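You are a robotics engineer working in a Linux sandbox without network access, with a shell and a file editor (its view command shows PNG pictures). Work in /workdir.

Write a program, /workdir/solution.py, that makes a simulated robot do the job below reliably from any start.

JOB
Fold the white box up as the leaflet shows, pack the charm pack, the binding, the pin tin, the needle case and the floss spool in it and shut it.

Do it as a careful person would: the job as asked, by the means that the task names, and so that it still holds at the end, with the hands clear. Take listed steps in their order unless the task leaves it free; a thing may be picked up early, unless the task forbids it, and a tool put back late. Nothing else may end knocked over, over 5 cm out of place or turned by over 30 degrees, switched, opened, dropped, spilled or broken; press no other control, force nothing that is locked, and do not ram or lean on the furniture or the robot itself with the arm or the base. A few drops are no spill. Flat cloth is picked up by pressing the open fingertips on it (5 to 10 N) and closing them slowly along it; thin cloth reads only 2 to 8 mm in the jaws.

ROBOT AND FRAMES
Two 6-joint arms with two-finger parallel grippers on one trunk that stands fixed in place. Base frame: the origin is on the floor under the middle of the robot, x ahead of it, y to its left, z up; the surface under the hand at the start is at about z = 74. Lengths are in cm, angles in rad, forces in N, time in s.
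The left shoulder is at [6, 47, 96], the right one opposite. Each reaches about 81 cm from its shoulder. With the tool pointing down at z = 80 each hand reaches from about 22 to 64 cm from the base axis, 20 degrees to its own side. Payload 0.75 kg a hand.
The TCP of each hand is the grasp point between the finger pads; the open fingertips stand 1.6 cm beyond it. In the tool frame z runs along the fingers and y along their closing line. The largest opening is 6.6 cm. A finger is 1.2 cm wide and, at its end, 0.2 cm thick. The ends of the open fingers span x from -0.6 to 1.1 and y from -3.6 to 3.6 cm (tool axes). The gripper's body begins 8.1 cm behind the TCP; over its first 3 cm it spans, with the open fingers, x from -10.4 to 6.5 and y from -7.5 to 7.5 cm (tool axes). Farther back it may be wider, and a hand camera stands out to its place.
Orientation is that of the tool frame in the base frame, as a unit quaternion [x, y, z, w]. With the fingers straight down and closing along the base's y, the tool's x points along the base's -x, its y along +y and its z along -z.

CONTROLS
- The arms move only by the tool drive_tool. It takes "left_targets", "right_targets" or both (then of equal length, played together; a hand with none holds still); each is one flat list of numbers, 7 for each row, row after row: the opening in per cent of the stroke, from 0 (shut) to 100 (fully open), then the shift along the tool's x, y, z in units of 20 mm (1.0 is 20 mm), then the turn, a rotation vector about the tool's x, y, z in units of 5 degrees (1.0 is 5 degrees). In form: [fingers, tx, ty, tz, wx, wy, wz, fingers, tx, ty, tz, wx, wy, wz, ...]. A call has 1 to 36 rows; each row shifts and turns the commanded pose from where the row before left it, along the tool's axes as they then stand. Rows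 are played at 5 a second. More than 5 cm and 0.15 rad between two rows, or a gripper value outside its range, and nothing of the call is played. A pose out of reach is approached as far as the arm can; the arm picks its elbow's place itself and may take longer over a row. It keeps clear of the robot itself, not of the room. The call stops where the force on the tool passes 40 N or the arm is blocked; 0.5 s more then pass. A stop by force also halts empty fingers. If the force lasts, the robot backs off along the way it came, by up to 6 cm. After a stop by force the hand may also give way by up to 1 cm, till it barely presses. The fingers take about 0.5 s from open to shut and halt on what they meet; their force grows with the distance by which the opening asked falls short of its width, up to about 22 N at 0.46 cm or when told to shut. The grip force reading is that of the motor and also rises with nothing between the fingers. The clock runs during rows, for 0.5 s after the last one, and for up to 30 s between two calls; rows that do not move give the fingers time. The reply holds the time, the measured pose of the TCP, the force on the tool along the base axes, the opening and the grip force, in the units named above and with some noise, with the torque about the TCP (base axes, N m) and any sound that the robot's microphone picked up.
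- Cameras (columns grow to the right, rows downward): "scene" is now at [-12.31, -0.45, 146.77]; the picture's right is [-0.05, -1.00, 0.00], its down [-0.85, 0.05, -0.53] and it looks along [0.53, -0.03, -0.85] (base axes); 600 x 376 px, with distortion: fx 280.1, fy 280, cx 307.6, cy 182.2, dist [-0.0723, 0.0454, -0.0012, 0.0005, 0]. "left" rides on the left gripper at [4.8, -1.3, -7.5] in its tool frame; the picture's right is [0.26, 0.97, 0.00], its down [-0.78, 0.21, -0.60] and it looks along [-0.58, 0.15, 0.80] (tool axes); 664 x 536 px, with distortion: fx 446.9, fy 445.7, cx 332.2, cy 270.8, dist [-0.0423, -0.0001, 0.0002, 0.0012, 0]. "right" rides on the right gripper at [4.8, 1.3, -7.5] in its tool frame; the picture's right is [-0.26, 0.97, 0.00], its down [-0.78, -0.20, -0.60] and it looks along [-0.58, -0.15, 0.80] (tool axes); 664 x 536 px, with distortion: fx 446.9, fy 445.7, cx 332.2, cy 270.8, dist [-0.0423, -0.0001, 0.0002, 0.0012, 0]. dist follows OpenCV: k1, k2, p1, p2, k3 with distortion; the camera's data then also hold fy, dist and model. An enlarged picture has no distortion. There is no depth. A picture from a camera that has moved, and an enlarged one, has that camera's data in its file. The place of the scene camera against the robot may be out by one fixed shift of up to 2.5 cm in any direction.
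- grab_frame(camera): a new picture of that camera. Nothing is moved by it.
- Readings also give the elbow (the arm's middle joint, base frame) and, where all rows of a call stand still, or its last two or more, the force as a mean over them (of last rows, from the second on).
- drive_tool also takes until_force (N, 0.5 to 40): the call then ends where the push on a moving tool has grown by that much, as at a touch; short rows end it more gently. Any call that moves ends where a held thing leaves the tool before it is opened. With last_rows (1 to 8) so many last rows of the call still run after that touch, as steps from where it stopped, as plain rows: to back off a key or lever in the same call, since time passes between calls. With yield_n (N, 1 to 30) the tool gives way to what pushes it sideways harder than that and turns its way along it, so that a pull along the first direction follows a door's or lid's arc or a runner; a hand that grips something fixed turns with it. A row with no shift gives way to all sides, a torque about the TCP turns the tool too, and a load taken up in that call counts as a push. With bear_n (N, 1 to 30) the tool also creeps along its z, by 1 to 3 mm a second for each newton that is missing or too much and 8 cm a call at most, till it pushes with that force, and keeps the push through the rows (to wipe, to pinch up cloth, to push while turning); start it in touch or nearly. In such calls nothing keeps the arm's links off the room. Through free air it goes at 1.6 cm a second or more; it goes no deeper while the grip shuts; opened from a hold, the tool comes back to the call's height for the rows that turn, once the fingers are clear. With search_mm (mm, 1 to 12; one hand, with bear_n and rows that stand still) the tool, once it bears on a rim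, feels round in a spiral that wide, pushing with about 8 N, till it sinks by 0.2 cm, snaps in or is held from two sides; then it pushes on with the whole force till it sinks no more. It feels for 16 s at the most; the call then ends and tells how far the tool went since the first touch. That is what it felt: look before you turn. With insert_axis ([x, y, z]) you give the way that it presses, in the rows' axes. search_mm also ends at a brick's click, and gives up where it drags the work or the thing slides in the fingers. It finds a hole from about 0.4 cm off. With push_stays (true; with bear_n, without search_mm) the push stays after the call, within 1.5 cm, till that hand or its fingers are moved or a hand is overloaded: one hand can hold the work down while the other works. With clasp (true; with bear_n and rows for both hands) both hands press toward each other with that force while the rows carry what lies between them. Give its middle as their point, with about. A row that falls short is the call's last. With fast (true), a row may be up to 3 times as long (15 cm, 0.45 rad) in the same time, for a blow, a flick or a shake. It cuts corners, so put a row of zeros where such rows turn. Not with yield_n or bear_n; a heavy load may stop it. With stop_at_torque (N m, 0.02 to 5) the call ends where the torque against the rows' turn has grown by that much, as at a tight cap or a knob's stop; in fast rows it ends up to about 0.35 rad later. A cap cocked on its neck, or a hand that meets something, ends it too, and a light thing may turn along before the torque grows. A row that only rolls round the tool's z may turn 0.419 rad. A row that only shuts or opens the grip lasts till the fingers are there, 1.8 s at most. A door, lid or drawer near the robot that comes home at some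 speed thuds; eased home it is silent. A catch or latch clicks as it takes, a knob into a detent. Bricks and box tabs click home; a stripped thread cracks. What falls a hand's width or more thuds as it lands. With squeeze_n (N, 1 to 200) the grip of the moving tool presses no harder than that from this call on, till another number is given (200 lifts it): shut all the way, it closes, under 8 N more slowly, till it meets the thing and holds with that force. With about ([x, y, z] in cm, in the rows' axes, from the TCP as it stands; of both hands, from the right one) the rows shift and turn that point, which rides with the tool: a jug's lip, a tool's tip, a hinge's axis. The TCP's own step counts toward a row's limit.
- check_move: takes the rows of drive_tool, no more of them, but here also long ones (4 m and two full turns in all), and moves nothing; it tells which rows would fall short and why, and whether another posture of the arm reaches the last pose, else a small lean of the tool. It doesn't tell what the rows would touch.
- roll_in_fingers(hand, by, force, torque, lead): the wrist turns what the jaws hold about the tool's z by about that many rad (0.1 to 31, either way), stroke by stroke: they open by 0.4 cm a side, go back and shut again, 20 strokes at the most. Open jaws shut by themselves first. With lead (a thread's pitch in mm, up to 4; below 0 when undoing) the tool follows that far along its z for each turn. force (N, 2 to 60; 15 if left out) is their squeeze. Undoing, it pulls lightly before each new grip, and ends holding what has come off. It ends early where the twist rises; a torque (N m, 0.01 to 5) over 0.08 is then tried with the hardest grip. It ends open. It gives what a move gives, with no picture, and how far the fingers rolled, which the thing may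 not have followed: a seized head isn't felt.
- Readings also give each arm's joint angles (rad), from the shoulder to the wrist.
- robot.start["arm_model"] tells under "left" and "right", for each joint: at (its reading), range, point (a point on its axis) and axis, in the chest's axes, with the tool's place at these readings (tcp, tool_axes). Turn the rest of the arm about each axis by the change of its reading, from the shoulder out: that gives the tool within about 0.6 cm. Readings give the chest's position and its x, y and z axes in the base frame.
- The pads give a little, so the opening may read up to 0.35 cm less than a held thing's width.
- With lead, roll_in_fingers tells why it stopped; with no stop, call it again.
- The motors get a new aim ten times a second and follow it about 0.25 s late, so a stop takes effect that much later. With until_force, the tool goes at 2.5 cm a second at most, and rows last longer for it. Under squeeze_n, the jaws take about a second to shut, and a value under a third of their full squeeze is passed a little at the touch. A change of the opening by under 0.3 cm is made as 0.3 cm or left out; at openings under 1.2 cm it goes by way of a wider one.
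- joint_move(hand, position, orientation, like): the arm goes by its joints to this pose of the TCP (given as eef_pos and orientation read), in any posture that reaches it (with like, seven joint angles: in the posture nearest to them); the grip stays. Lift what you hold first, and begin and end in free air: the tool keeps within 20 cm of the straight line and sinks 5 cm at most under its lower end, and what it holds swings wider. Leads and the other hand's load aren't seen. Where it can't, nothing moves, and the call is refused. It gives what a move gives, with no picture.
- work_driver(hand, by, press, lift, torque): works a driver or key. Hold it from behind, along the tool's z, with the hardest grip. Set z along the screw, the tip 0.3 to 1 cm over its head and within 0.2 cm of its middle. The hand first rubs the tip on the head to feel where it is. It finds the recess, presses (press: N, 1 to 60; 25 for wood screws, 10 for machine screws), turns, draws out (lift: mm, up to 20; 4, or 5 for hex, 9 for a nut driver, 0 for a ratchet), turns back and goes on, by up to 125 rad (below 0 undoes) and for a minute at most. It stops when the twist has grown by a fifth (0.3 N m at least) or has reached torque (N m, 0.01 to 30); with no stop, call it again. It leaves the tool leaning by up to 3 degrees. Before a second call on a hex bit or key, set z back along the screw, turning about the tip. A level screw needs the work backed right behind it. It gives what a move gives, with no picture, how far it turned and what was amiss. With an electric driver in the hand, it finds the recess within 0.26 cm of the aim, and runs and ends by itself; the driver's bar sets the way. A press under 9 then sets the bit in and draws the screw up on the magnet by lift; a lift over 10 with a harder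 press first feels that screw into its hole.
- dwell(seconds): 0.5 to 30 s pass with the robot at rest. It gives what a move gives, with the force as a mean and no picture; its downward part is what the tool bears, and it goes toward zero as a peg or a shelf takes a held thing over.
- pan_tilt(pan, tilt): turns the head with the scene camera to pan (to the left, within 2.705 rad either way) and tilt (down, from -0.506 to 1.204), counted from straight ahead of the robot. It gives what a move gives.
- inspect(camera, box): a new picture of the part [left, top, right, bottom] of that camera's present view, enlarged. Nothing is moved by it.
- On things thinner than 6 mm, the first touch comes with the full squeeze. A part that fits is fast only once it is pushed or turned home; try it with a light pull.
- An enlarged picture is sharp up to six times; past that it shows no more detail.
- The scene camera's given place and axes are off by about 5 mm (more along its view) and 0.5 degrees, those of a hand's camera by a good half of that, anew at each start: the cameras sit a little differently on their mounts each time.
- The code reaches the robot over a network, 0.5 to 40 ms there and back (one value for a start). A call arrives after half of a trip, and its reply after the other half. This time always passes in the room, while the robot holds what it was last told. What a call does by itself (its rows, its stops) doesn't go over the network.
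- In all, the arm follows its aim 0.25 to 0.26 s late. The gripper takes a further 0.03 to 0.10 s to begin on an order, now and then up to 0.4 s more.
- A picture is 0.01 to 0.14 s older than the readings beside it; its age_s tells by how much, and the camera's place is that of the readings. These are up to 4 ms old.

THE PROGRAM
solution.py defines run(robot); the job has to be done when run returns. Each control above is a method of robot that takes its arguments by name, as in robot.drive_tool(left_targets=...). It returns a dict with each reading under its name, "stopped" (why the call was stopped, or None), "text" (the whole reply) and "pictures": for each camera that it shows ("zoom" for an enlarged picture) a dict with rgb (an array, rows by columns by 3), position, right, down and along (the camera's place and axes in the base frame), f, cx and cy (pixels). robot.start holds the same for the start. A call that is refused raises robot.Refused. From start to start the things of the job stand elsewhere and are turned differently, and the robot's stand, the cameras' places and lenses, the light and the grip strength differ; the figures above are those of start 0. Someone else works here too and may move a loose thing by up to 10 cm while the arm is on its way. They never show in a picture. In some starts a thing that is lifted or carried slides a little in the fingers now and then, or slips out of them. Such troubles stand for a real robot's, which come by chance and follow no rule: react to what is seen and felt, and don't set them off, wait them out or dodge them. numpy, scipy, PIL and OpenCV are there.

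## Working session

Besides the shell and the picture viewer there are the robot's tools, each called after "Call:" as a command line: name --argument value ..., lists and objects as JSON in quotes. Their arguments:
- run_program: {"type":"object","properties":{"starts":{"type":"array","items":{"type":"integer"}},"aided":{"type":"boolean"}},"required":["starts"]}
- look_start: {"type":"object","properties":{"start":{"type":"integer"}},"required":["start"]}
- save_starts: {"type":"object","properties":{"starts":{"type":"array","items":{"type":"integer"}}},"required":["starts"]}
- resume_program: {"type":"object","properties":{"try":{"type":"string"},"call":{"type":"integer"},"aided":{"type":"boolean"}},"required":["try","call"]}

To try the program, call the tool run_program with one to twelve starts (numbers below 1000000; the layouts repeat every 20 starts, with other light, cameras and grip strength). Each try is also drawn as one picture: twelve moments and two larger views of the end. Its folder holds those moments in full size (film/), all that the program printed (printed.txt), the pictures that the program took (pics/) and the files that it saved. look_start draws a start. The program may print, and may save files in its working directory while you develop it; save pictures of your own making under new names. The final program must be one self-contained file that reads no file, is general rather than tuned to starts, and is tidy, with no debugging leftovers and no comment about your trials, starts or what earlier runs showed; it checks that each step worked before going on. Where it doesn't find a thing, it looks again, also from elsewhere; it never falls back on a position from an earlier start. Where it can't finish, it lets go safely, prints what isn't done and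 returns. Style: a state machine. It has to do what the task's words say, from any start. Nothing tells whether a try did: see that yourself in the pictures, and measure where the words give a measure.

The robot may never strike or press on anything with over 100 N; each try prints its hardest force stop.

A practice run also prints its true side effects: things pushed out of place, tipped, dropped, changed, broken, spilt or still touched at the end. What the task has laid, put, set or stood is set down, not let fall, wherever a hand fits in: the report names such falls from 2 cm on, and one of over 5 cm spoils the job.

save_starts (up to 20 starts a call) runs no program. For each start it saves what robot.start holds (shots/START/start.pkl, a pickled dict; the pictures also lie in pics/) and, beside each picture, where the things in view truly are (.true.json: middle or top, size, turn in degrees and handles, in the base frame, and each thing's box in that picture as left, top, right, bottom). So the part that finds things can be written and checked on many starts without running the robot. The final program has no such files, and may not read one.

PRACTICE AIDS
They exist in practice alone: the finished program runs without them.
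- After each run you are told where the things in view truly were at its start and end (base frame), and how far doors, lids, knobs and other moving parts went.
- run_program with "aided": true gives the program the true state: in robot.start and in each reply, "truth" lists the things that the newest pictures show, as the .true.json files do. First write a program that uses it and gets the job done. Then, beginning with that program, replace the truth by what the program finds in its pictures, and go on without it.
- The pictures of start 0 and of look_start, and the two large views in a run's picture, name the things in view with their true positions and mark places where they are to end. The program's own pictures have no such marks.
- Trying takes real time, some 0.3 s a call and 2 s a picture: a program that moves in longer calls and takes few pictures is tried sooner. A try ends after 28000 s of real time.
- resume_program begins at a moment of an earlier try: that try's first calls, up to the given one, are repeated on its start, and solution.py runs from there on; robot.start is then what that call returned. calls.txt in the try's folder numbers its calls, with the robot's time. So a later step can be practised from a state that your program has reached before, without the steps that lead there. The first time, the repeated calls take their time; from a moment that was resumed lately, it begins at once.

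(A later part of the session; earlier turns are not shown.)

```bash
cd /workdir && ls && wc -l src/*.py && cat src/a_base.py src/c_arm.py
```

```text
__pycache__
build.py
design.py
dev.py
devvis.py
fake.py
fits4.pkl
flat.py
fold.py
geo.py
job.py
kin.py
last.sh
lib.py
lib2.py
lib3.py
mont.py
pics
replay.py
runs
sag.py
short.py
shots
show.py
solution.py
src
start0
t.py
t2.py
t_fr.py
t_fr2.py
trk.pkl
trk.py
trk2.py
v
vis.py
  176 src/a_base.py
  188 src/b_sight.py
  217 src/c_arm.py
  119 src/d_rig.py
  291 src/e_fold.py
  148 src/g_job.py
 1139 total
"""Folds the white mailer box, packs the quilting kit into it and shuts the lid.

Lengths are in cm, forces in N and angles in degrees (joint angles in rad). Moves are planned in the
box frame: its origin lies on the table under the middle of the floor panel, U points to the right
side wall, V to the lid. Hand poses are those of the point between the fingertips.
"""
from collections import namedtuple

import cv2
import numpy as np
from scipy.ndimage import map_coordinates
from scipy.optimize import least_squares
from scipy.spatial.transform import Rotation

TABLE = 74.0
U, V, UP = np.eye(3)


class Trouble(Exception):
    """A step could not be done."""


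def cosd(angle):
    return np.cos(np.radians(angle))


def sind(angle):
    return np.sin(np.radians(angle))


def vec(*parts):
    return np.array(parts, float)


def unit(a):
    return a / np.maximum(np.linalg.norm(a, axis=-1, keepdims=True), 1e-9)


def spin(rotvec):
    """Rotation matrix of a rotation vector in rad."""
    return cv2.Rodrigues(np.asarray(rotvec, float))[0]


def turn(axis, angle):
    return spin(np.radians(angle) * axis)


def rotvec(matrix):
    return Rotation.from_matrix(matrix).as_rotvec()


def steps(first, last, size):
    """Values after 'first' up to 'last', at most 'size' apart."""
    return np.linspace(first, last, int(np.ceil(abs(last - first) / size - 1e-9) or 1) + 1)[1:]


# ---------------------------------------------------------------- the box

HALF_CARD = 0.15
Panel = namedtuple('Panel', 'parent hinge out corners cut')


def blank():
    """The panels of the flat blank. 'cut' tells which sides of the outline are cut and not creased."""
    def both_halves(half):
        return half + [(-u, v) for u, v in reversed(half)]

    table = {
        'floor': (None, 0, V, both_halves([(9.15, -9.66), (9.15, 9.66)]), '0000'),
        'front': ('floor', 9.66, -V, both_halves([(9.25, -14.45), (9.25, -9.66)]), '1010'),
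        'top': ('front', 14.45, -V, both_halves([(8.9, -15.12), (8.9, -14.45)]), '1010'),
        'inner': ('top', 15.12, -V, both_halves([(8.55, -19.6), (8.86, -15.12)]), '1011'),
        'back': ('floor', 9.66, V, both_halves([(9.15, 9.66), (9.15, 14.46)]), '1010'),
        'lid': ('back', 14.46, V, both_halves([(8.58, 14.46), (8.58, 32.6)]), '0000'),
        'tuck': ('lid', 32.6, V, both_halves([(8.15, 32.6), (7.0, 36.5)]), '1110'),
    }
    for side, s in (('left', -1), ('right', 1)):
        for name, parent, hinge, out, corners, cut in (
                ('side', 'floor', 9.15, s * U, [(9.15, -9.3), (13.95, -9.3), (13.95, 9.3), (9.15, 9.3)], '0100'),
                ('front ear', side + ' side', 9.3, -V,
                 [(9.45, -9.3), (9.45, -15.2), (12.7, -15.2), (13.75, -13.2), (13.75, -9.3)], '11110'),
                ('back ear', side + ' side', 9.3, V,
                 [(9.45, 9.3), (13.75, 9.3), (13.75, 12.85), (12.7, 14.78), (9.45, 14.78)], '01111'),
                ('wing', 'lid', 8.58, s * U,
                 [(8.58, 15.05), (10.1, 15.7), (11.2, 16.85), (12.65, 19.2), (12.65, 30.35), (8.58, 31.97)], '111110')):
            table[f'{side} {name}'] = (parent, hinge, out, [(s * u, v) for u, v in corners], cut)
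    for s in (-1, 1):
        table[f'tab {s}'] = ('inner', 19.6, -V, [(s * u, v) for u, v in (
            (3.2, -19.6), (3.35, -19.88), (6.55, -19.88), (6.7, -19.6))], '1110')
    return {name: Panel(parent, hinge * out + HALF_CARD * UP, out, np.array(corners, float), cut)
            for name, (parent, hinge, out, corners, cut) in table.items()}


PANELS = blank()
CREASES = [name for name, panel in PANELS.items() if panel.parent and not name.startswith('tab')]


def outlines():
    """Points along all panel outlines, and the half planes that bound each panel."""
    points, bounds = [], np.zeros((len(PANELS), 6, 3))
    for k, panel in enumerate(PANELS.values()):
        for i, (a, b) in enumerate(zip(panel.corners, np.roll(panel.corners, -1, 0))):
            length, along = np.linalg.norm(b - a), unit(b - a)
            out = vec(along[1], -along[0])
            out *= np.sign(out @ (a - panel.corners.mean(0)))
            bounds[k, i] = *out, -out @ a
            if length > 1:
                points += [(*(a + along * s), HALF_CARD, *out, 0, k, panel.cut[i] == '1')
                           for s in np.linspace(0.3, length - 0.3, int(length / 0.5))]
    points = np.array(points)
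    return points[:, :3], points[:, 3:6], points[:, 6].astype(int), points[:, 7] > 0, bounds


RIM, RIM_OUT, RIM_PANEL, RIM_CUT, BOUNDS = outlines()


class Box:
    """The place of the box on the table (x, y, yaw) and the angles of its creases."""

    def __init__(self, place, angles=()):
        self.place = np.array(place, float)
        self.angle = {**dict.fromkeys(CREASES, 0.0), **dict(angles)}

    @property
    def origin(self):
        return vec(*self.place[:2], TABLE)

    @property
    def axes(self):
        return turn(UP, self.place[2])

    def outside(self, p):
        return self.origin + np.asarray(p, float) @ self.axes.T

    def inside(self, p):
        return (p - self.origin) @ self.axes

    def frames(self):
        """Turn and shift that take each panel from the flat blank to the base frame."""
        done = {None: (self.axes, self.origin)}
        for name, panel in PANELS.items():
            R, t = done[panel.parent]
            fold = turn(vec(panel.out[1], -panel.out[0], 0), self.angle.get(name, 0.0))
            done[name] = R @ fold, t + R @ (panel.hinge - fold @ panel.hinge)
        return (np.array([done[name][i] for name in PANELS]) for i in (0, 1))

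    def rim(self):
        R, t = self.frames()
        return np.einsum('nij,nj->ni', R[RIM_PANEL], RIM) + t[RIM_PANEL]

    def rim_seen(self, eye):
        """The rim points that show as an edge from 'eye': index, shift to that edge, and a vector that
        points outward across it and is as long as the edge looks."""
        R, t = self.frames()
        points = self.rim()
        out, face = np.einsum('nij,nj->ni', R[RIM_PANEL], RIM_OUT), R[RIM_PANEL, :, 2]
        sight, along = unit(points - eye), np.cross(out, face)
        face = -face * np.sign((face * sight).sum(1))[:, None]
        across = unit(np.cross(sight, along))
        across *= np.sign((across * out).sum(1))[:, None]
        shift = HALF_CARD * RIM_CUT[:, None] * face
        start = np.einsum('kj,kji->ki', eye - t, R)[:, None]

        def first_hit(targets):
            ray = (targets - eye) @ R
            reach = (HALF_CARD - start[..., 2]) / (ray[..., 2] + 1e-9)
            hit = start[..., :2] + reach[..., None] * ray[..., :2]
            within = (hit @ BOUNDS[..., :2].transpose(0, 2, 1) + BOUNDS[:, None, :, 2]).max(2) <= 0
            within[RIM_PANEL, np.arange(len(RIM))] = False
            return np.where(within & (reach > 0), reach, np.inf).min(0)

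        clear = first_hit(points + shift) > 1 - 0.45 / np.linalg.norm(points - eye, axis=1)
        against_table = np.isinf(first_hit(points + shift + 0.25 * across))
        cut_shows = RIM_CUT & ((out * sight).sum(1) < -0.3)
        index = np.flatnonzero(clear & (against_table | cut_shows))
        return index, shift[index], (across * np.linalg.norm(np.cross(sight, along), axis=1)[:, None])[index]


# ---------------------------------------------------------------- the arms

JOINTS = [0, 1, 3, 4, 5, 6]
STIFFNESS = vec(4300, 26500, 22700, 1000, 3700, 1040)  # of the joints, in N cm per rad
PLAY = np.radians([0.25, 0.55, 0.46, 0.2, 0.13, 0.32])  # by which friction keeps them behind their command
OPEN = 6.6
TIP = 1.6

# A pose to go to, the opening of the fingers, and the (force, point) pairs with which the hand is to push there.
Aim = namedtuple('Aim', 'p R width pushes', defaults=(None, ()))


def grip_axes(closing, pointing):
    """Tool axes with the fingers closing along one direction and pointing about along the other."""
    y = unit(closing)
    z = unit(pointing - (pointing @ y) * y)
    return np.array([np.cross(y, z), y, z]).T


def upright(yaw, lean=0, toward=0):
    """Tool axes with the camera looking to the bearing 'yaw' and the fingers leaning to the bearing 'toward'."""
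    return turn(vec(sind(toward), -cosd(toward), 0), lean) @ turn(UP, yaw) @ np.diag([-1, 1, -1])


class Arm:
    """Kinematics from the joints to the point between the fingertips."""

    def __init__(self, model, chest):
        self.home, points, axes, self.limits = (np.array(model[k], float)[JOINTS]
                                                for k in ('at', 'point', 'axis', 'range'))
        self.points, self.axes = points + chest, unit(axes)
        self.limits[5] = -9, 9
        self.tool = Rotation.from_matrix(np.transpose(model['tool_axes'])).as_matrix()
        self.tip = np.add(model['tcp'], chest) + TIP * self.tool[:, 2]

    def forward(self, q):
        """Place, axes and Jacobian of the tool."""
        R, t, points, axes = np.eye(3), np.zeros(3), [], []
        for point, axis, angle in zip(self.points, self.axes, q - self.home):
            points.append(R @ point + t)
            axes.append(R @ axis)
            R = R @ spin(angle * axis)
            t = points[-1] - R @ point
        tip = R @ self.tip + t
        return tip, R @ self.tool, np.vstack([np.cross(axes, tip - points).T, np.transpose(axes)])

    def solve(self, p, R, q):
        """Joint angles near q for that pose, and by how much they miss it."""
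        weight = np.repeat([1, 20], 3)
        for _ in range(60):
            p_now, R_now, jacobian = self.forward(q)
            miss = np.r_[p - p_now, rotvec(R @ R_now.T)] * weight
            if np.linalg.norm(miss) < 1e-3:
                break
            jacobian = jacobian * weight[:, None]
            change = np.linalg.solve(jacobian.T @ jacobian + 0.5 * np.eye(6), jacobian.T @ miss)
            q = np.clip(q + change / max(1, np.abs(change).max() / 0.3), *self.limits.T)
        return q, np.linalg.norm(miss)

    def shifted(self, p, R, q, change):
        """The pose p, R after the joints have changed from q by that much."""
        (p0, R0, _), (p1, R1, _) = self.forward(q), self.forward(q + change)
        return p + p1 - p0, R1 @ R0.T @ R


class Hand:
    """Moves one hand in the box frame, allowing for the offsets, the give and the friction of its joints."""

    def __init__(self, rig, name):
        self.rig, self.name = rig, name
        self.arm = Arm(rig.last['arm_model'][name], np.array(rig.last['chest position']))
        self.offsets, self.mount, self.lag = np.zeros((3, 6))
        self.opening = min(self.width, OPEN)
        self.take_stock()

    def read(self, key):
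        return np.array(self.rig.last[f'{self.name}_{key}'], float)

    @property
    def q(self):
        return self.read('joint angles')[JOINTS]

    @property
    def width(self):
        return float(self.read('gripper_width'))

    @property
    def force(self):
        return self.read('contact_force') @ self.rig.box.axes

    def pose_read(self):
        R = Rotation.from_quat(self.read('orientation')).as_matrix()
        return self.read('eef_pos') + TIP * R[:, 2], R

    def pose_in_base(self):
        return self.arm.shifted(*self.pose_read(), self.q, self.offsets)

    def pose(self):
        p, R = self.pose_in_base()
        return self.rig.box.inside(p), self.rig.box.axes.T @ R

    def fingertip(self, toward):
        """The tip of the finger that stands on that side."""
        p, R = self.pose()
        return p + np.sign(R[:, 1] @ toward) * R[:, 1] * self.width / 2

    def take_stock(self):
        """Plans on from where the hand has got to."""
        self.command = self.arm.shifted(*self.pose_read(), self.q, PLAY * self.lag)
        self.goal = *self.pose_in_base(), np.zeros(6)
        self.joints = self.arm.solve(*self.goal[:2], self.q + self.offsets)[0]

    def in_base(self, aim):
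        box = self.rig.box
        wrench = sum((np.r_[box.axes @ f, box.axes @ np.cross(at - aim.p, f)] for f, at in aim.pushes), np.zeros(6))
        return box.outside(aim.p), box.axes @ aim.R, wrench

    def between(self, start, end, step):
        """Poses and wrenches from one goal to the next, turning the way round that the wrist allows."""
        (p0, R0, f0), (p1, R1, f1) = start, end
        swing = np.cross(R0[:, 2], R1[:, 2])
        swing = unit(swing) * np.arctan2(np.linalg.norm(swing), R0[:, 2] @ R1[:, 2])
        twist = rotvec((spin(swing) @ R0).T @ R1)[2]

        def at(t):
            return p0 + (p1 - p0) * t, spin(swing * t) @ R0 @ spin(twist * t * UP), f0 + (f1 - f0) * t

        if abs(twist) > 0.3:
            q = self.joints
            for t in steps(0, 1, 0.17):
                q = self.arm.solve(*at(t)[:2], q)[0]
            twist -= 2 * np.pi * np.sign(twist) * (abs(q[5]) > np.pi)
        rows = max(np.linalg.norm(p1 - p0) / step, np.hypot(np.linalg.norm(swing), twist) / 0.11, 1)
        return [at(t) for t in steps(0, 1, 1 / rows)]

    def rows(self, way, step):
        rows = []
        for aim in way:
            if aim.width is not None:
                self.opening = np.clip(aim.width, 0, OPEN)
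            goal = self.in_base(aim)
            for p, R, wrench in self.between(self.goal, goal, step):
                q = self.arm.solve(p, R, self.joints)[0]
                self.lag, self.joints = np.clip(self.lag + np.degrees(q - self.joints) / 0.12, -1, 1), q
                give = self.arm.forward(q)[2].T @ wrench / STIFFNESS
                (p0, R0), (p, R) = self.command, self.arm.shifted(p, R, q, PLAY * self.lag + give - self.offsets)
                shift, swing = p - p0 - TIP * (R - R0)[:, 2], rotvec(R0.T @ R)
                n = int(max(np.linalg.norm(shift) / 4.9, np.linalg.norm(swing) / 0.148)) + 1
                rows += [(self.opening / OPEN * 100, *(shift @ R0 @ spin(swing * i / n) / (2 * n)),
                          *(np.degrees(swing) / (5 * n))) for i in range(n)]
                self.command = p, R
            self.goal = goal
        return rows

    def go(self, *way, step=2.5, **options):
        """Follows the aims; tells whether it got through without a stop."""
        rows = self.rows(way, step)
        for i in range(0, len(rows), 36):
            reply = self.rig.call('drive_tool', **{self.name + '_targets': np.ravel(rows[i:i + 36]).tolist()}, **options)
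            if reply['stopped']:
                self.lag = np.zeros(6)
                self.take_stock()
                return False
        return True

    def fly(self, *way, **options):
        """Like go, for a way that ends in free air."""
        through = self.go(*way, step=3.2, **options)
        self.take_stock()
        return through

    def settle(self, *way, **options):
        """Like fly, and corrects what is left of the way."""
        through = self.fly(*way, **options)
        for _ in range(2):
            p, R = self.pose()
            if through and np.abs(np.r_[way[-1].p - p, 10 * rotvec(way[-1].R @ R.T)]).max() > 0.15:
                through = self.fly(way[-1])
        return through

    def visit(self, x, y, height, R=None, width=None, **options):
        """Flies to a pose given in the base frame; upright as it is turned, if no axes are given."""
        if R is None:
            ahead = -self.pose_in_base()[1][:, 0]
            R = upright(np.degrees(np.arctan2(ahead[1], ahead[0])))
        box = self.rig.box
        return self.fly(Aim(box.inside(vec(x, y, TABLE + height)), box.axes.T @ R, width), **options)

    def roll_room(self, way):
        """How far the wrist's roll stays from its limits along that way, in rad."""
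        q, rolls = self.q, []
        for aim in way:
            q = self.arm.solve(*self.in_base(aim)[:2], q)[0]
            rolls.append(q[5])
        rolls = np.unwrap(rolls)
        return np.pi - np.abs(rolls - 2 * np.pi * np.round((rolls.max() + rolls.min()) / (4 * np.pi))).max()

    def best_way_round(self, plan):
        """+1 or -1: the way round of the hand for which plan(way round) leaves the wrist more room."""
        return max((1, -1), key=lambda flip: self.roll_room(plan(flip)))

    def camera(self, sight, errors=None):
        """Where the hand's camera truly was at that sight, given joint offsets and mount errors."""
        offsets, mount = (self.offsets, self.mount) if errors is None else errors.reshape(2, 6)
        q, (p, R), (eye, axes) = sight
        eye, axes = displaced(((eye - p) @ R, R.T @ axes), mount)
        p, R = self.arm.shifted(p, R, q, offsets)
        return p + R @ eye, R @ axes

    def look(self):
        """A view from the hand's camera, and the sight: the joint angles, tool pose and camera as read."""
        view = View(self.rig.call('grab_frame', camera=self.name)['pictures'][self.name])
        sight = self.q, self.pose_read(), (view.eye, view.axes)
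        view.eye, view.axes = self.camera(sight)
        return view, sight
```

```bash
cd /workdir && cat src/d_rig.py src/g_job.py
```

```text
# ---------------------------------------------------------------- the robot and what it knows

LOOKOUT = {'left': (36, 32, 30), 'right': (33, -26, 28)}  # where a hand is out of the scene camera's way

# Poses from which the hands' cameras see the table in front of the left arm, in as unlike postures as they work in.
SIGHTS = {
    'left': [(33, 25, 19, upright(0)), (35, 20, 10, upright(60)), (42, 11, 10, upright(90, 25, -90)),
             (33, 16, 10, upright(0, 25, 0)), (45, 30, 14, upright(-90, 25, 90)), (43, 42, 11, upright(-90, 15, 0)),
             (51, 26, 10, upright(-140))],
    'right': [(30, -2, 19, upright(60)), (35, 3, 11, upright(90, 10, 60)), (40, 14, 10, upright(90, 45, 70)),
              (30, 12, 10, upright(0, 40, 70)), (28, 2, 10, upright(40, 5, 70))]}


class Rig:
    """The robot with its hands and cameras, and the box as last seen."""

    def __init__(self, robot):
        self.robot, self.last = robot, robot.start
        self.box = Box((43, 21, 0))
        self.left, self.right = Hand(self, 'left'), Hand(self, 'right')
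        self.scene, self.scene_error = None, np.zeros(6)
        self.worked = set()
        self.clicks = 0

    def call(self, control, **arguments):
        reply = getattr(self.robot, control)(**arguments)
        if 'left_eef_pos' in reply:
            self.last = reply
        self.clicks += reply['text'].count('click')
        return reply

    def wait(self, seconds):
        self.call('dwell', seconds=seconds)

    def park(self, hand):
        hand.visit(*LOOKOUT[hand.name])

    def find_blank(self, pan):
        """Turns the head to the table and searches it for the flat blank; tells whether it was found."""
        self.call('pan_tilt', pan=pan, tilt=0.97)
        self.scene = View(self.call('grab_frame', camera='scene')['pictures']['scene'])
        view = self.zoom(self.box.rim(), 13)
        self.box = fit_box(search_place(self.box, view, 13, 40, 1.2), view, {})
        return self.align_scene()

    def align_scene(self):
        """Takes the scene camera's error from a view of the flat blank; tells whether the blank showed well."""
        view = self.zoom(self.box.rim(), 5)
        align_camera(self.box, view)
        fit_camera(self.box, view, (1, 0.01), (3, 2))
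        if agreement(self.box, view)[0] < 0.7:
            return False
        self.scene_error = np.r_[view.eye - self.scene.eye, rotvec(view.axes @ self.scene.axes.T)]
        return True

    def zoom(self, points, margin):
        """An enlarged view of the scene camera that shows these points."""
        around = (points[:, None] + margin * np.array([U, -U, V, -V])).reshape(-1, 3)
        pixels = self.scene.project(around, displaced((self.scene.eye, self.scene.axes), self.scene_error))
        low, high, size = pixels.min(0), pixels.max(0), self.scene.size
        half = size / 2 * np.clip(((high - low) / size).max(), 1 / 6, 1)
        middle = np.clip((low + high) / 2, half, size - half)
        reply = self.call('inspect', camera='scene', box=np.r_[middle - half, middle + half].astype(int).tolist())
        view = View(reply['pictures']['zoom'])
        view.eye, view.axes = displaced((view.eye, view.axes), self.scene_error)
        return view

    def look(self, windows=()):
        """Measures the box anew; 'windows' holds the limits of the angles of the creases that were worked on."""
        windows = dict(windows)
        self.worked |= set(windows)
        box = Box(self.box.place, {**self.box.angle, **{c: np.mean(w) for c, w in windows.items()}})
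        doubt = {c: 8 if c in windows else 2 for c in sorted(self.worked)}
        for reach, swing, step in ((3, 9, 0.5), (13, 40, 1.2)):
            view = self.zoom(np.r_[box.rim(), self.box.rim()], reach + 0.5)
            seen = search_place(box, view, reach, swing, step)
            if step > 1:
                seen = fit_box(seen, view, dict.fromkeys(windows, 30))
                view = self.zoom(seen.rim(), 3.5)
            seen = track(seen, view, windows, doubt)
            if agreement(seen, view)[0] > 0.55:
                self.box = seen
                return
        raise Trouble('the box is not to be seen')

    def calibrate(self):
        """Finds the errors of the joints and cameras from sights of the flat blank; tells whether that worked."""
        before, sights = self.box.place, []
        for hand in (self.left, self.right):
            for pose in SIGHTS[hand.name]:
                hand.visit(*pose)
                view, sight = hand.look()
                align_camera(self.box, view)
                share, count = agreement(self.box, view)
                if share > 0.6 and count > 50:
                    index, shift, points, normals = edges_of(self.box, view)
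                    pixels, good = view.nearest(view.project(points), normals, 2)
                    sights.append((hand, sight, view, *(a[good] for a in (index, shift, pixels, normals))))
            self.park(hand)
        self.look()
        if np.abs((self.box.place - before) / [1, 1, 3]).max() > 0.5 or any(
                sum(sight[0] is hand for sight in sights) < 3 for hand in (self.left, self.right)):
            return False
        spread = np.r_[2, 2, 3, 2 * ([0.04] * 6 + [0.25] * 3 + [0.005] * 3)]

        def misses(x):
            rim, errors = Box(before + x[:3]).rim(), {self.left: x[3:15], self.right: x[15:]}
            return np.concatenate([x / spread] + [
                ((view.project(rim[index] + shift, hand.camera(sight, errors[hand])) - pixels) * normals).sum(1) / 10
                for hand, sight, view, index, shift, pixels, normals in sights])

        x = least_squares(misses, np.zeros(len(spread)), x_scale=spread, loss='soft_l1', max_nfev=15).x
        self.box = Box(before + x[:3])
        for hand, errors in ((self.left, x[3:15]), (self.right, x[15:])):
            hand.offsets, hand.mount = errors.reshape(2, 6)
            hand.take_stock()
        return self.align_scene()


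# ---------------------------------------------------------------- the job

class Job:
    """The state machine. Each state does one thing, checks it, and returns the state that comes next."""

    def __init__(self, robot):
        self.rig = Rig(robot)
        self.left, self.right = self.rig.left, self.rig.right
        self.tries = {}
        self.overbend = {}
        self.folded = set()

    @property
    def angle(self):
        return self.rig.box.angle

    def attempt(self, what, most):
        """Counts a try at something and gives up when there have been too many."""
        self.tries[what] = self.tries.get(what, 0) + 1
        if self.tries[what] > most:
            raise Trouble(f'could not {what}')
        return self.tries[what]

    def inspect_box(self, windows=()):
        self.rig.park(self.left)
        self.rig.look(windows)

    def bring(self, place, slack):
        """Moves the box to a place where the hands reach what comes next, unless it lies near enough."""
        walls = [side for side in ('right side', 'left side') if self.angle[side] > 75]
        for _ in range(4):
            if np.abs((self.rig.box.place - place) * [1, 1, bool(walls) / 3]).max() < slack:
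                return
            if walls:
                carry(self.left, walls[0], place)
            else:
                slide(self.left, place)
            self.inspect_box()
        raise Trouble('could not move the box')

    def stands(self, crease, wanted):
        """Whether that crease has been seen to stay at the wanted angle."""
        if self.angle[crease] >= wanted:
            self.folded.add(crease)
        return crease in self.folded

    def find_blank(self):
        pan = 0.1 + 0.1 * self.attempt('find the blank', 4)
        for hand in (self.right, self.left):
            self.rig.park(hand)
        return self.fold_sides if self.rig.find_blank(pan) and self.rig.calibrate() else self.find_blank

    def crease(self, name, along, wanted, last):
        """Gives a flap one more stroke."""
        self.attempt(f'fold the {name}', 12)
        before = self.angle[name]
        if before > wanted - 12:
            self.overbend[name] = self.overbend.get(name, 0) + 4
        Stroke(self.left, name, along).run(last + self.overbend.get(name, 0))
        windows = {name: (max(before - 6, 0), min(before + 45, 112))}
        if 'side' in name and before > 30:
            windows.update({name.replace('side', ear): (-55, 5) for ear in ('front ear', 'back ear')})
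        self.inspect_box(windows)

    def fold_sides(self):
        for name, place, slack in (('left side', (44.5, 21, -3), 4), ('right side', (39.5, 21.5, -3), 3)):
            if not self.stands(name, 86):
                self.bring(place, slack)
                self.crease(name, 0 * V, 86, 151)
                return self.fold_sides
        return self.fold_front_ears

    def fold_ear(self, ear, wanted):
        last = 148 + 6 * (self.attempt(f'fold the {ear}', 4) - 1)
        fold_ear(self.left, ear, last)
        self.rig.park(self.left)

    def fold_front_ears(self):
        for ear, u in (('left front ear', 6), ('right front ear', -6)):
            if not self.stands(ear, 76):
                self.bring((36, 20.5, -3), 1.0)
                press_on(self.right, vec(u, -13.6, 0), upright(90, 30, 90), 14, 0)
                self.fold_ear(ear, 76)
                lift_off(self.right)
                self.rig.park(self.right)
                self.rig.look({ear: (self.angle[ear] - 5, 105)})
                return self.fold_front_ears
        return self.raise_front

    def raise_front(self):
        if self.angle['front'] > 30:
            return self.lock_front
        self.bring((36, 20.5, -3), 1.0)
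        if self.angle['top'] + self.angle['inner'] < 9:
            self.attempt('lift the edge of the inner wall', 6)
            Stroke(self.left, 'inner', 0 * U).run(0)
            self.inspect_box({'inner': (0, 40)})
        else:
            self.attempt('raise the front wall', 4)
            press_on(self.left, vec(0, 6, 0), upright(90, 15, -90), 12, OPEN)
            raise_front_flap(self.right)
            self.rig.park(self.right)
            lift_off(self.left)
            self.inspect_box({'front': (0, 70), 'inner': (5, 50)})
        return self.raise_front

    def lock_front(self):
        self.attempt('lock the front wall', 4)
        self.bring((33.7, 12, -4), 1.0)
        press_on(self.left, vec(0, 6, 0), upright(90, 15, -90), 16, OPEN)
        locked = roll_inner_wall(self.right)
        self.rig.park(self.right)
        lift_off(self.left)
        if locked:
            self.angle.update(front=90, top=80, inner=100)
            self.inspect_box()
            return self.fold_back_ears
        self.angle.update(top=50)
        self.inspect_box({'front': (40, 92), 'inner': (10, 125)})
        return self.lock_front

    def fold_back_ears(self):
        for ear in ('left back ear', 'right back ear'):
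            if not self.stands(ear, 76):
                self.bring((35, 13, -15), 1.5)
                hold_front(self.right)
                self.fold_ear(ear, 76)
                let_go(self.right, 3.5)
                self.rig.park(self.right)
                self.rig.look({ear: (self.angle[ear] - 5, 105)})
                return self.fold_back_ears
        return self.fold_lid_flaps

    def fold_lid_flaps(self):
        for name, along, place, wanted, last in (('tuck', 0 * U, (36, 13.5, -15), 55, 110),
                                                 ('left wing', 23.5 * V, (37, 13.5, -15), 82, 146),
                                                 ('right wing', 22.5 * V, (36.5, 13.5, 6), 82, 146)):
            if not self.stands(name, wanted):
                self.bring(place, 2.3)
                self.crease(name, along, wanted, last)
                return self.fold_lid_flaps

    def run(self):
        state = self.find_blank
        while state:
            state = state()
```

```bash
cd /workdir && cat src/e_fold.py
```

```text
# ---------------------------------------------------------------- working the card

def press_on(hand, p, R, force, width):
    """Sets the fingertips on the card at p and presses it to the table."""
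    hand.fly(Aim(p + 7.5 * UP, R, width), squeeze_n=200)
    hand.settle(Aim(p + 1.2 * UP, R))
    hand.go(Aim(p + 0.1 * UP, R), Aim(p + 0.1 * UP, R, None, [(-5 * UP, p)]), step=0.5)
    p, trim = hand.pose()[0], 0
    for _ in range(3):
        hand.go(Aim(p, R, None, [(-(force + trim) * UP, p)]))
        short = force + 2 - hand.force[2]
        if abs(short) < 3:
            break
        trim += 0.8 * short
    return p, force + trim


def lift_off(hand, height=7.5):
    p, R = hand.pose()
    hand.fly(Aim(p, R), Aim(p + 0.8 * UP, R), Aim(p * [1, 1, 0] + height * UP, R))


def slide(hand, place):
    """Pins the floor with both fingertips and slides the box, as it is turned, to that place."""
    box, R = hand.rig.box, upright(-90)
    p, force = press_on(hand, vec(0, 0, 0), R, 10, OPEN)
    way = box.inside(Box(place).origin)
    hand.go(*[Aim(p + way * t, R, None, [(force * (0.3 * unit(way) - UP), p + way * t)]) for t in steps(0, 1, 0.1)])
    lift_off(hand)
    hand.rig.box = Box((*place[:2], box.place[2]), box.angle)


def take_hold(hand, p, R, width, back=7):
    """Comes in along the fingers and shuts them at p."""
    hand.fly(Aim(p - back * R[:, 2], R, width), squeeze_n=200)
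    hand.settle(Aim(p, R))
    hand.go(Aim(p, R, width / 2), *[Aim(p, R, 0)] * 3)


def let_go(hand, width, back=7):
    p, R = hand.pose()
    hand.fly(Aim(p, R, width / 2), Aim(p, R, width), Aim(p, R), Aim(p - back * R[:, 2], R))


def carry(hand, side, place):
    """Takes the box by a side wall that stands and moves it over the table to that place."""
    box, out = hand.rig.box, PANELS[side].out
    take_hold(hand, out * (9.15 + 2.5 * cosd(box.angle[side])) + vec(0, -2, 2.2), upright(-90), 3.5)
    p, R = hand.pose()
    way, yaw = box.inside(Box(place).outside(p)) - p, place[2] - box.place[2]
    hand.go(*[Aim(p + way * t, turn(UP, yaw * t) @ R) for t in steps(0, 1, 0.1)])
    let_go(hand, 3.5)
    hand.rig.box = Box(place, box.angle)


def hold_front(hand):
    """Takes the locked front wall and bears down on it."""
    R = upright(0, 10, 0)
    take_hold(hand, vec(-3, -9.3, 2.5), R, 3.5)
    p = hand.pose()[0]
    hand.go(Aim(p, R, 0, [(-10 * UP, p)]))


class Stroke:
    """Bends a flap up with one hand: one fingertip pins the card inside the crease, the other one takes the
    flap's edge, and the hand rolls about the first. A stroke from past the upright goes on to press the flap over."""
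    PIN, BITE = 15, 21

    def __init__(self, hand, crease, along):
        panel = PANELS[crease]
        self.hand, self.out, self.rest = hand, panel.out, hand.rig.box.angle[crease]
        self.hinge = panel.hinge * [1, 1, 0] + along
        self.span = (panel.corners @ panel.out[:2]).max() - panel.hinge @ panel.out
        self.flat = self.rest < 12
        self.lean, self.trim, self.tip, self.inside = -3 if self.flat else -1.5, 0, self.hinge, 0
        self.flip = hand.best_way_round(lambda flip: [
            Aim(self.hinge, grip_axes(flip * self.across(lean), self.across(lean - 90))) for lean in (-5, 20, 45)])

    def across(self, lean):
        return self.out * cosd(lean) + UP * sind(lean)

    def aim(self, lean, width, opening=None, press=0, share=0, pull=0, height=0):
        """The pose with the inner fingertip in its place. 'share' of the pressure is for the outer one."""
        tip, across = self.tip + height * UP, self.across(lean)
        pushes = [(-(press + self.trim) * UP - pull * self.out, tip + share * width * self.out)] if press else ()
        return Aim(tip + across * width / 2, grip_axes(self.flip * across, self.across(lean - 90)),
                   width if opening is None else opening, pushes)

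    def adjust(self, press, gain):
        short = press + 2 - self.hand.force[2]
        self.trim = np.clip(self.trim + gain * short, -8, 14 if self.flat else 5)
        return abs(short)

    def set_down(self):
        """Stands the inner fingertip on the card and shuts the outer one against the flap's edge."""
        hand, reach = self.hand, self.span * cosd(self.rest)
        room = self.span * cosd(self.rest - 8 * (30 < self.rest < 58))
        inside = 1.1 if self.flat else min(self.span - (self.rest < 55) * 1.5, 5.9 - room)
        self.tip, width = self.hinge - inside * self.out, min(OPEN, inside + room + 0.7)
        press, share = (self.BITE, 0.4) if self.flat else (self.PIN, 0)
        hand.fly(self.aim(0, width, height=7.5), squeeze_n=8 if self.rest < 30 else 14)
        hand.settle(self.aim(0, width, height=1.2))
        hand.go(self.aim(0, width, height=-0.1), self.aim(0, width, press=10, height=-0.1), step=0.5)
        self.tip = hand.fingertip(-self.out)
        self.inside = (self.hinge - self.tip) @ self.out
        nipped = self.inside + reach - 0.1
        tight = self.span - 0.9 if self.flat else min(nipped - 0.5, self.inside + self.span * cosd(52))
        hand.go(*[self.aim(self.lean, w, width, press, share) for w in (width, width)],
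                *[self.aim(self.lean, w, tight, press, share) for w in (width - 0.3, nipped, nipped, nipped)])
        for _ in range(3):
            if self.adjust(press, 0.9) < 3:
                break
            hand.go(self.aim(self.lean, hand.width, tight, press, share))
        if not self.flat and self.rest < 45:
            self.rest = max(self.rest, np.degrees(np.arccos(min((hand.width + 0.2 - self.inside) / self.span, 1))))

    def roll_edge(self, top):
        hand, width = self.hand, self.hand.width
        if self.flat:
            hand.go(*[self.aim(self.lean, width, self.span - 0.9, self.BITE, 0.4, pull) for pull in (3.5, 7)],
                    *[self.aim(lean, width - 0.2, self.span - 0.9, np.interp(lean, [24, top], [self.BITE, 14]),
                               pull=np.interp(lean, [20, top], [7, 3])) for lean in steps(self.lean, top, 3)], squeeze_n=16)
        else:
            hand.go(*[self.aim(lean, width - 0.5 * lean / 45, width - 0.9, self.PIN, pull=1)
                      for lean in steps(self.lean, top, 6.2)])
        self.lean = top

    def squeeze(self, lean, least):
        """Rolls on to that lean while the fingers close; tells whether they did close."""
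        hand, width = self.hand, self.hand.width
        goal = min(width, max(least, width - 0.7))
        hand.go(*[self.aim(self.lean + (lean - self.lean) * t, width + (goal - width) * t, goal - 0.25, self.PIN, pull=1)
                  for t in steps(0, 1, 0.34)])
        self.lean = lean
        return hand.width < width - 0.2

    def roll_face(self, last):
        top = 42 if self.rest < 55 else 38
        normal = vec(sind(min(last, 138)), -cosd(min(last, 138)))
        least = max(0.9, (HALF_CARD - normal @ [-self.inside, HALF_CARD]) / (normal @ [cosd(top), sind(top)]) - 0.3)
        for lean in steps(0, top, 14):
            self.adjust(self.PIN + 3 * lean / top, 0.5)
            self.squeeze(lean, least)
        for _ in range(6):
            if self.hand.width < least + 0.25 or not self.squeeze(top, least):
                break

    def press_over(self, last):
        """Stands the hand up on the outer fingertip and presses the flap's back down to the angle 'last'."""
        hand, top = self.hand, self.lean
        width = max(hand.width, 2.4)
        start = self.tip + hand.width * self.across(top)
        radius = np.hypot(self.inside - hand.width * cosd(top), hand.width * sind(top))
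        first = 180 - np.degrees(np.arcsin(hand.width * sind(top) / radius))

        def aim(angle, lean, press):
            outer = start + radius * (self.across(angle) - self.across(first))
            pose = self.aim(lean, width)
            return pose._replace(p=outer - self.across(lean) * width / 2, pushes=[(-press * (UP + 0.05 * self.out), outer)])

        def bent():
            height = (hand.fingertip(self.out) - self.tip)[2]
            return 180 - np.degrees(np.arcsin(np.clip((height - 0.1) / radius, 0, 1)))

        if first > 115:
            angle = first + 3
            hand.go(*[aim(first + 3 * t, top + (10 - top) * t, self.PIN + 5 * t) for t in steps(0, 1, 0.2)], squeeze_n=200)
            for _ in range(9):
                if hand.force[2] < 30 and bent() < last:
                    angle += min(4, last - bent())
                elif hand.force[2] > 33 or bent() > last + 2:
                    angle -= 2
                if not hand.go(*[aim(angle, 10, 20)] * 7):
                    break
            hand.rig.note(f'bent {bent():.0f} first {first:.0f} radius {radius:.1f}')
            hand.go(*[aim(a, 10, 15) for a in steps(bent(), first, 6)],
                    *[aim(first - 6 * t, 10 + (top - 10) * t, 12) for t in steps(0, 1, 0.2)])
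            self.tip = np.r_[hand.fingertip(-self.out)[:2], self.tip[2]]

    def let_go(self):
        hand, width = self.hand, self.hand.width
        lean = max(self.lean - 6, min(self.lean, 20))
        hand.go(*[self.aim(self.lean + (lean - self.lean) * t, width + (OPEN - width) * t, press=10)
                  for t in steps(0, 1, 0.5 / max(OPEN - width, 0.5))], squeeze_n=200)
        hand.go(self.aim(3, OPEN, press=9), self.aim(3, OPEN))
        lift_off(hand)

    def run(self, last):
        self.set_down()
        if self.rest < 30:
            self.roll_edge(42)
        else:
            self.roll_face(last)
            if self.rest >= 55 and last > 135:
                self.press_over(last)
            elif self.rest >= 45:
                self.hand.rig.wait(10)
        self.let_go()


def fold_ear(hand, ear, last):
    """Takes an ear by its faces and swings it round to the angle 'last'."""
    box, side, end = hand.rig.box, PANELS[PANELS[ear].parent], PANELS[ear].out
    wall = min(box.angle[PANELS[ear].parent], 86)
    upward, outward = side.out * cosd(wall) + UP * sind(wall), side.out * sind(wall) - UP * cosd(wall)
    near_side = side.out[0] < 0

    def aim(angle, height):
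        along = end * cosd(angle) - outward * sind(angle)
        p = side.hinge + 9.3 * end + height * upward + 4.6 * along
        away = (p - box.inside(hand.arm.points[0])) * [1, 1, 0]
        lean = np.arcsin(np.clip((np.linalg.norm(away) - 52) / 21.6, 0, 0.7))
        R = grip_axes(np.cross(along, upward), np.tan(lean) * unit(away) - UP + 0.4 * near_side * along)
        return Aim(p, R @ turn(UP, 180) if (R[:, 0] @ along > 0) == near_side else R)

    first = aim(box.angle[ear], 3)
    hand.fly(Aim(vec(first.p[0], 0, 16), first.R, 3.6))
    take_hold(hand, first.p, first.R, 3.6, back=5.5)
    height = 3 + (hand.pose()[0] - first.p)[2]
    hand.go(*[aim(angle, height) for angle in steps(box.angle[ear], last, 5)])
    hand.rig.wait(6)
    hand.go(*[aim(angle, height) for angle in steps(last, 88, 5.5)])
    let_go(hand, 3, back=5.5)
    hand.fly(Aim(vec(first.p[0], 2, 16), hand.pose()[1]))


def ray(angle):
    """The direction in the V-UP plane at that angle from V."""
    return vec(0, cosd(angle), sind(angle))


def by_finger(tip, side, lean, width=OPEN, flip=1):
    """The pose that has the finger on the V side (+1) or on the other (-1) at 'tip'; leaning is toward -V."""
    return Aim(tip - side * ray(lean) * width / 2, grip_axes(flip * ray(lean), ray(lean - 90)), width)


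def on_inner_wall(front, roll, distance, off=HALF_CARD):
    """A point on the inner wall's outer face, given the front wall's angle and that of the two top creases."""
    return (PANELS['front'].hinge + 4.79 * ray(180 - front) + 0.67 * ray(180 - front - roll / 2)
            + distance * ray(180 - front - roll) + off * ray(270 - front - roll))


def raise_front_flap(hand):
    """Slips a finger under the lifted edge of the inner wall and brings the front wall up."""
    angle = hand.rig.box.angle
    edge = on_inner_wall(angle['front'], angle['top'] + angle['inner'], 4.48) * [1, 1, 0]
    hand.fly(by_finger(edge + vec(0, -1.2, 7), -1, 30), squeeze_n=200)
    hand.settle(by_finger(edge + vec(0, -1.2, 0.8), -1, 30))
    hand.go(*[by_finger(edge + vec(0, v, z), -1, 30) for v, z in ((-1.2, 0.05), (0.3, 0.05), (0.5, 0.4))], step=0.5)
    hand.go(*[by_finger(on_inner_wall(front, roll, 3.6), -1, max(30, front / 2.1)) for front, roll in (
        (3, 20), (8, 28), (15, 34), (25, 38), (35, 42), (45, 45), (55, 52), (65, 60), (72, 68), (78, 75))])
    hand.rig.wait(6)
    tip = hand.fingertip(-V)
    hand.fly(*[by_finger(tip + vec(0, v, z), -1, 30) for v, z in ((-2, 1), (-6, 2), (-14, 4))])


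def roll_inner_wall(hand):
    """Rolls the inner wall over the ears with one finger, the other backing the front wall, squeezes the two
    walls together and rocks them till the tabs click into their slots."""
    rig, across, distance = hand.rig, -4.9 * U, 4.1
    front0, roll0 = rig.box.angle['front'], rig.box.angle['top'] + rig.box.angle['inner']

    def aim(front, roll, width=OPEN, off=0, load=1):
        tip = across + on_inner_wall(front, roll, distance, HALF_CARD + off)
        tip = tip - 0.25 * np.clip((170 - front - roll) / 60, 0, 1) * V
        lean = np.interp(roll, [90, 165], [28, 0])
        pushes = [(load * 1.8 * (7.5 + 0.175 * roll) / distance * ray(90 - front - roll), tip)]
        if roll >= 90:
            width = min(OPEN, (tip[1] + 9.83 + np.interp(roll, [90, 120], [2, 0])) / cosd(lean))
            pushes.append((np.interp(roll, [90, 120, 150, 180], [4, 10, 15, 18]) * V,
                           across + on_inner_wall(front, 0, -0.7)))
        return by_finger(tip, 1, lean, width)._replace(width=width - np.interp(roll, [100, 180], [0, 0.4]), pushes=pushes)

    first = aim(front0, roll0, 3, 1.5, 0)
    hand.fly(first._replace(p=first.p + vec(0, -3, 3)), squeeze_n=200)
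    hand.settle(first)
    hand.go(*[aim(front0 + (65 - front0) * t, roll0 + max(50 - roll0, 0) * t, 3 + 3.6 * t, load=t)
              for t in steps(-0.14, 1, 0.15)])
    for low, high in ((50, 75), (75, 100), (100, 120), (120, 135), (135, 150), (150, 165), (165, 180)):
        hand.go(*[aim(np.interp(roll, [50, 90, 120, 140], [65, 75, 86, 90]), roll) for roll in steps(low, high, 5)])
    clicks = rig.clicks
    hand.go(*[aim(90, 180)._replace(width=0)] * 30)
    p, R = hand.pose()
    for lean in (0, -2, -4, -6, -8, -10, -12):
        if rig.clicks == clicks:
            hand.go(*[Aim(p, turn(U, lean) @ R)] * 8)
    hand.go(*[Aim(p, R)] * 2)
    let_go(hand, 3, back=8)
    return rig.clicks > clicks
```

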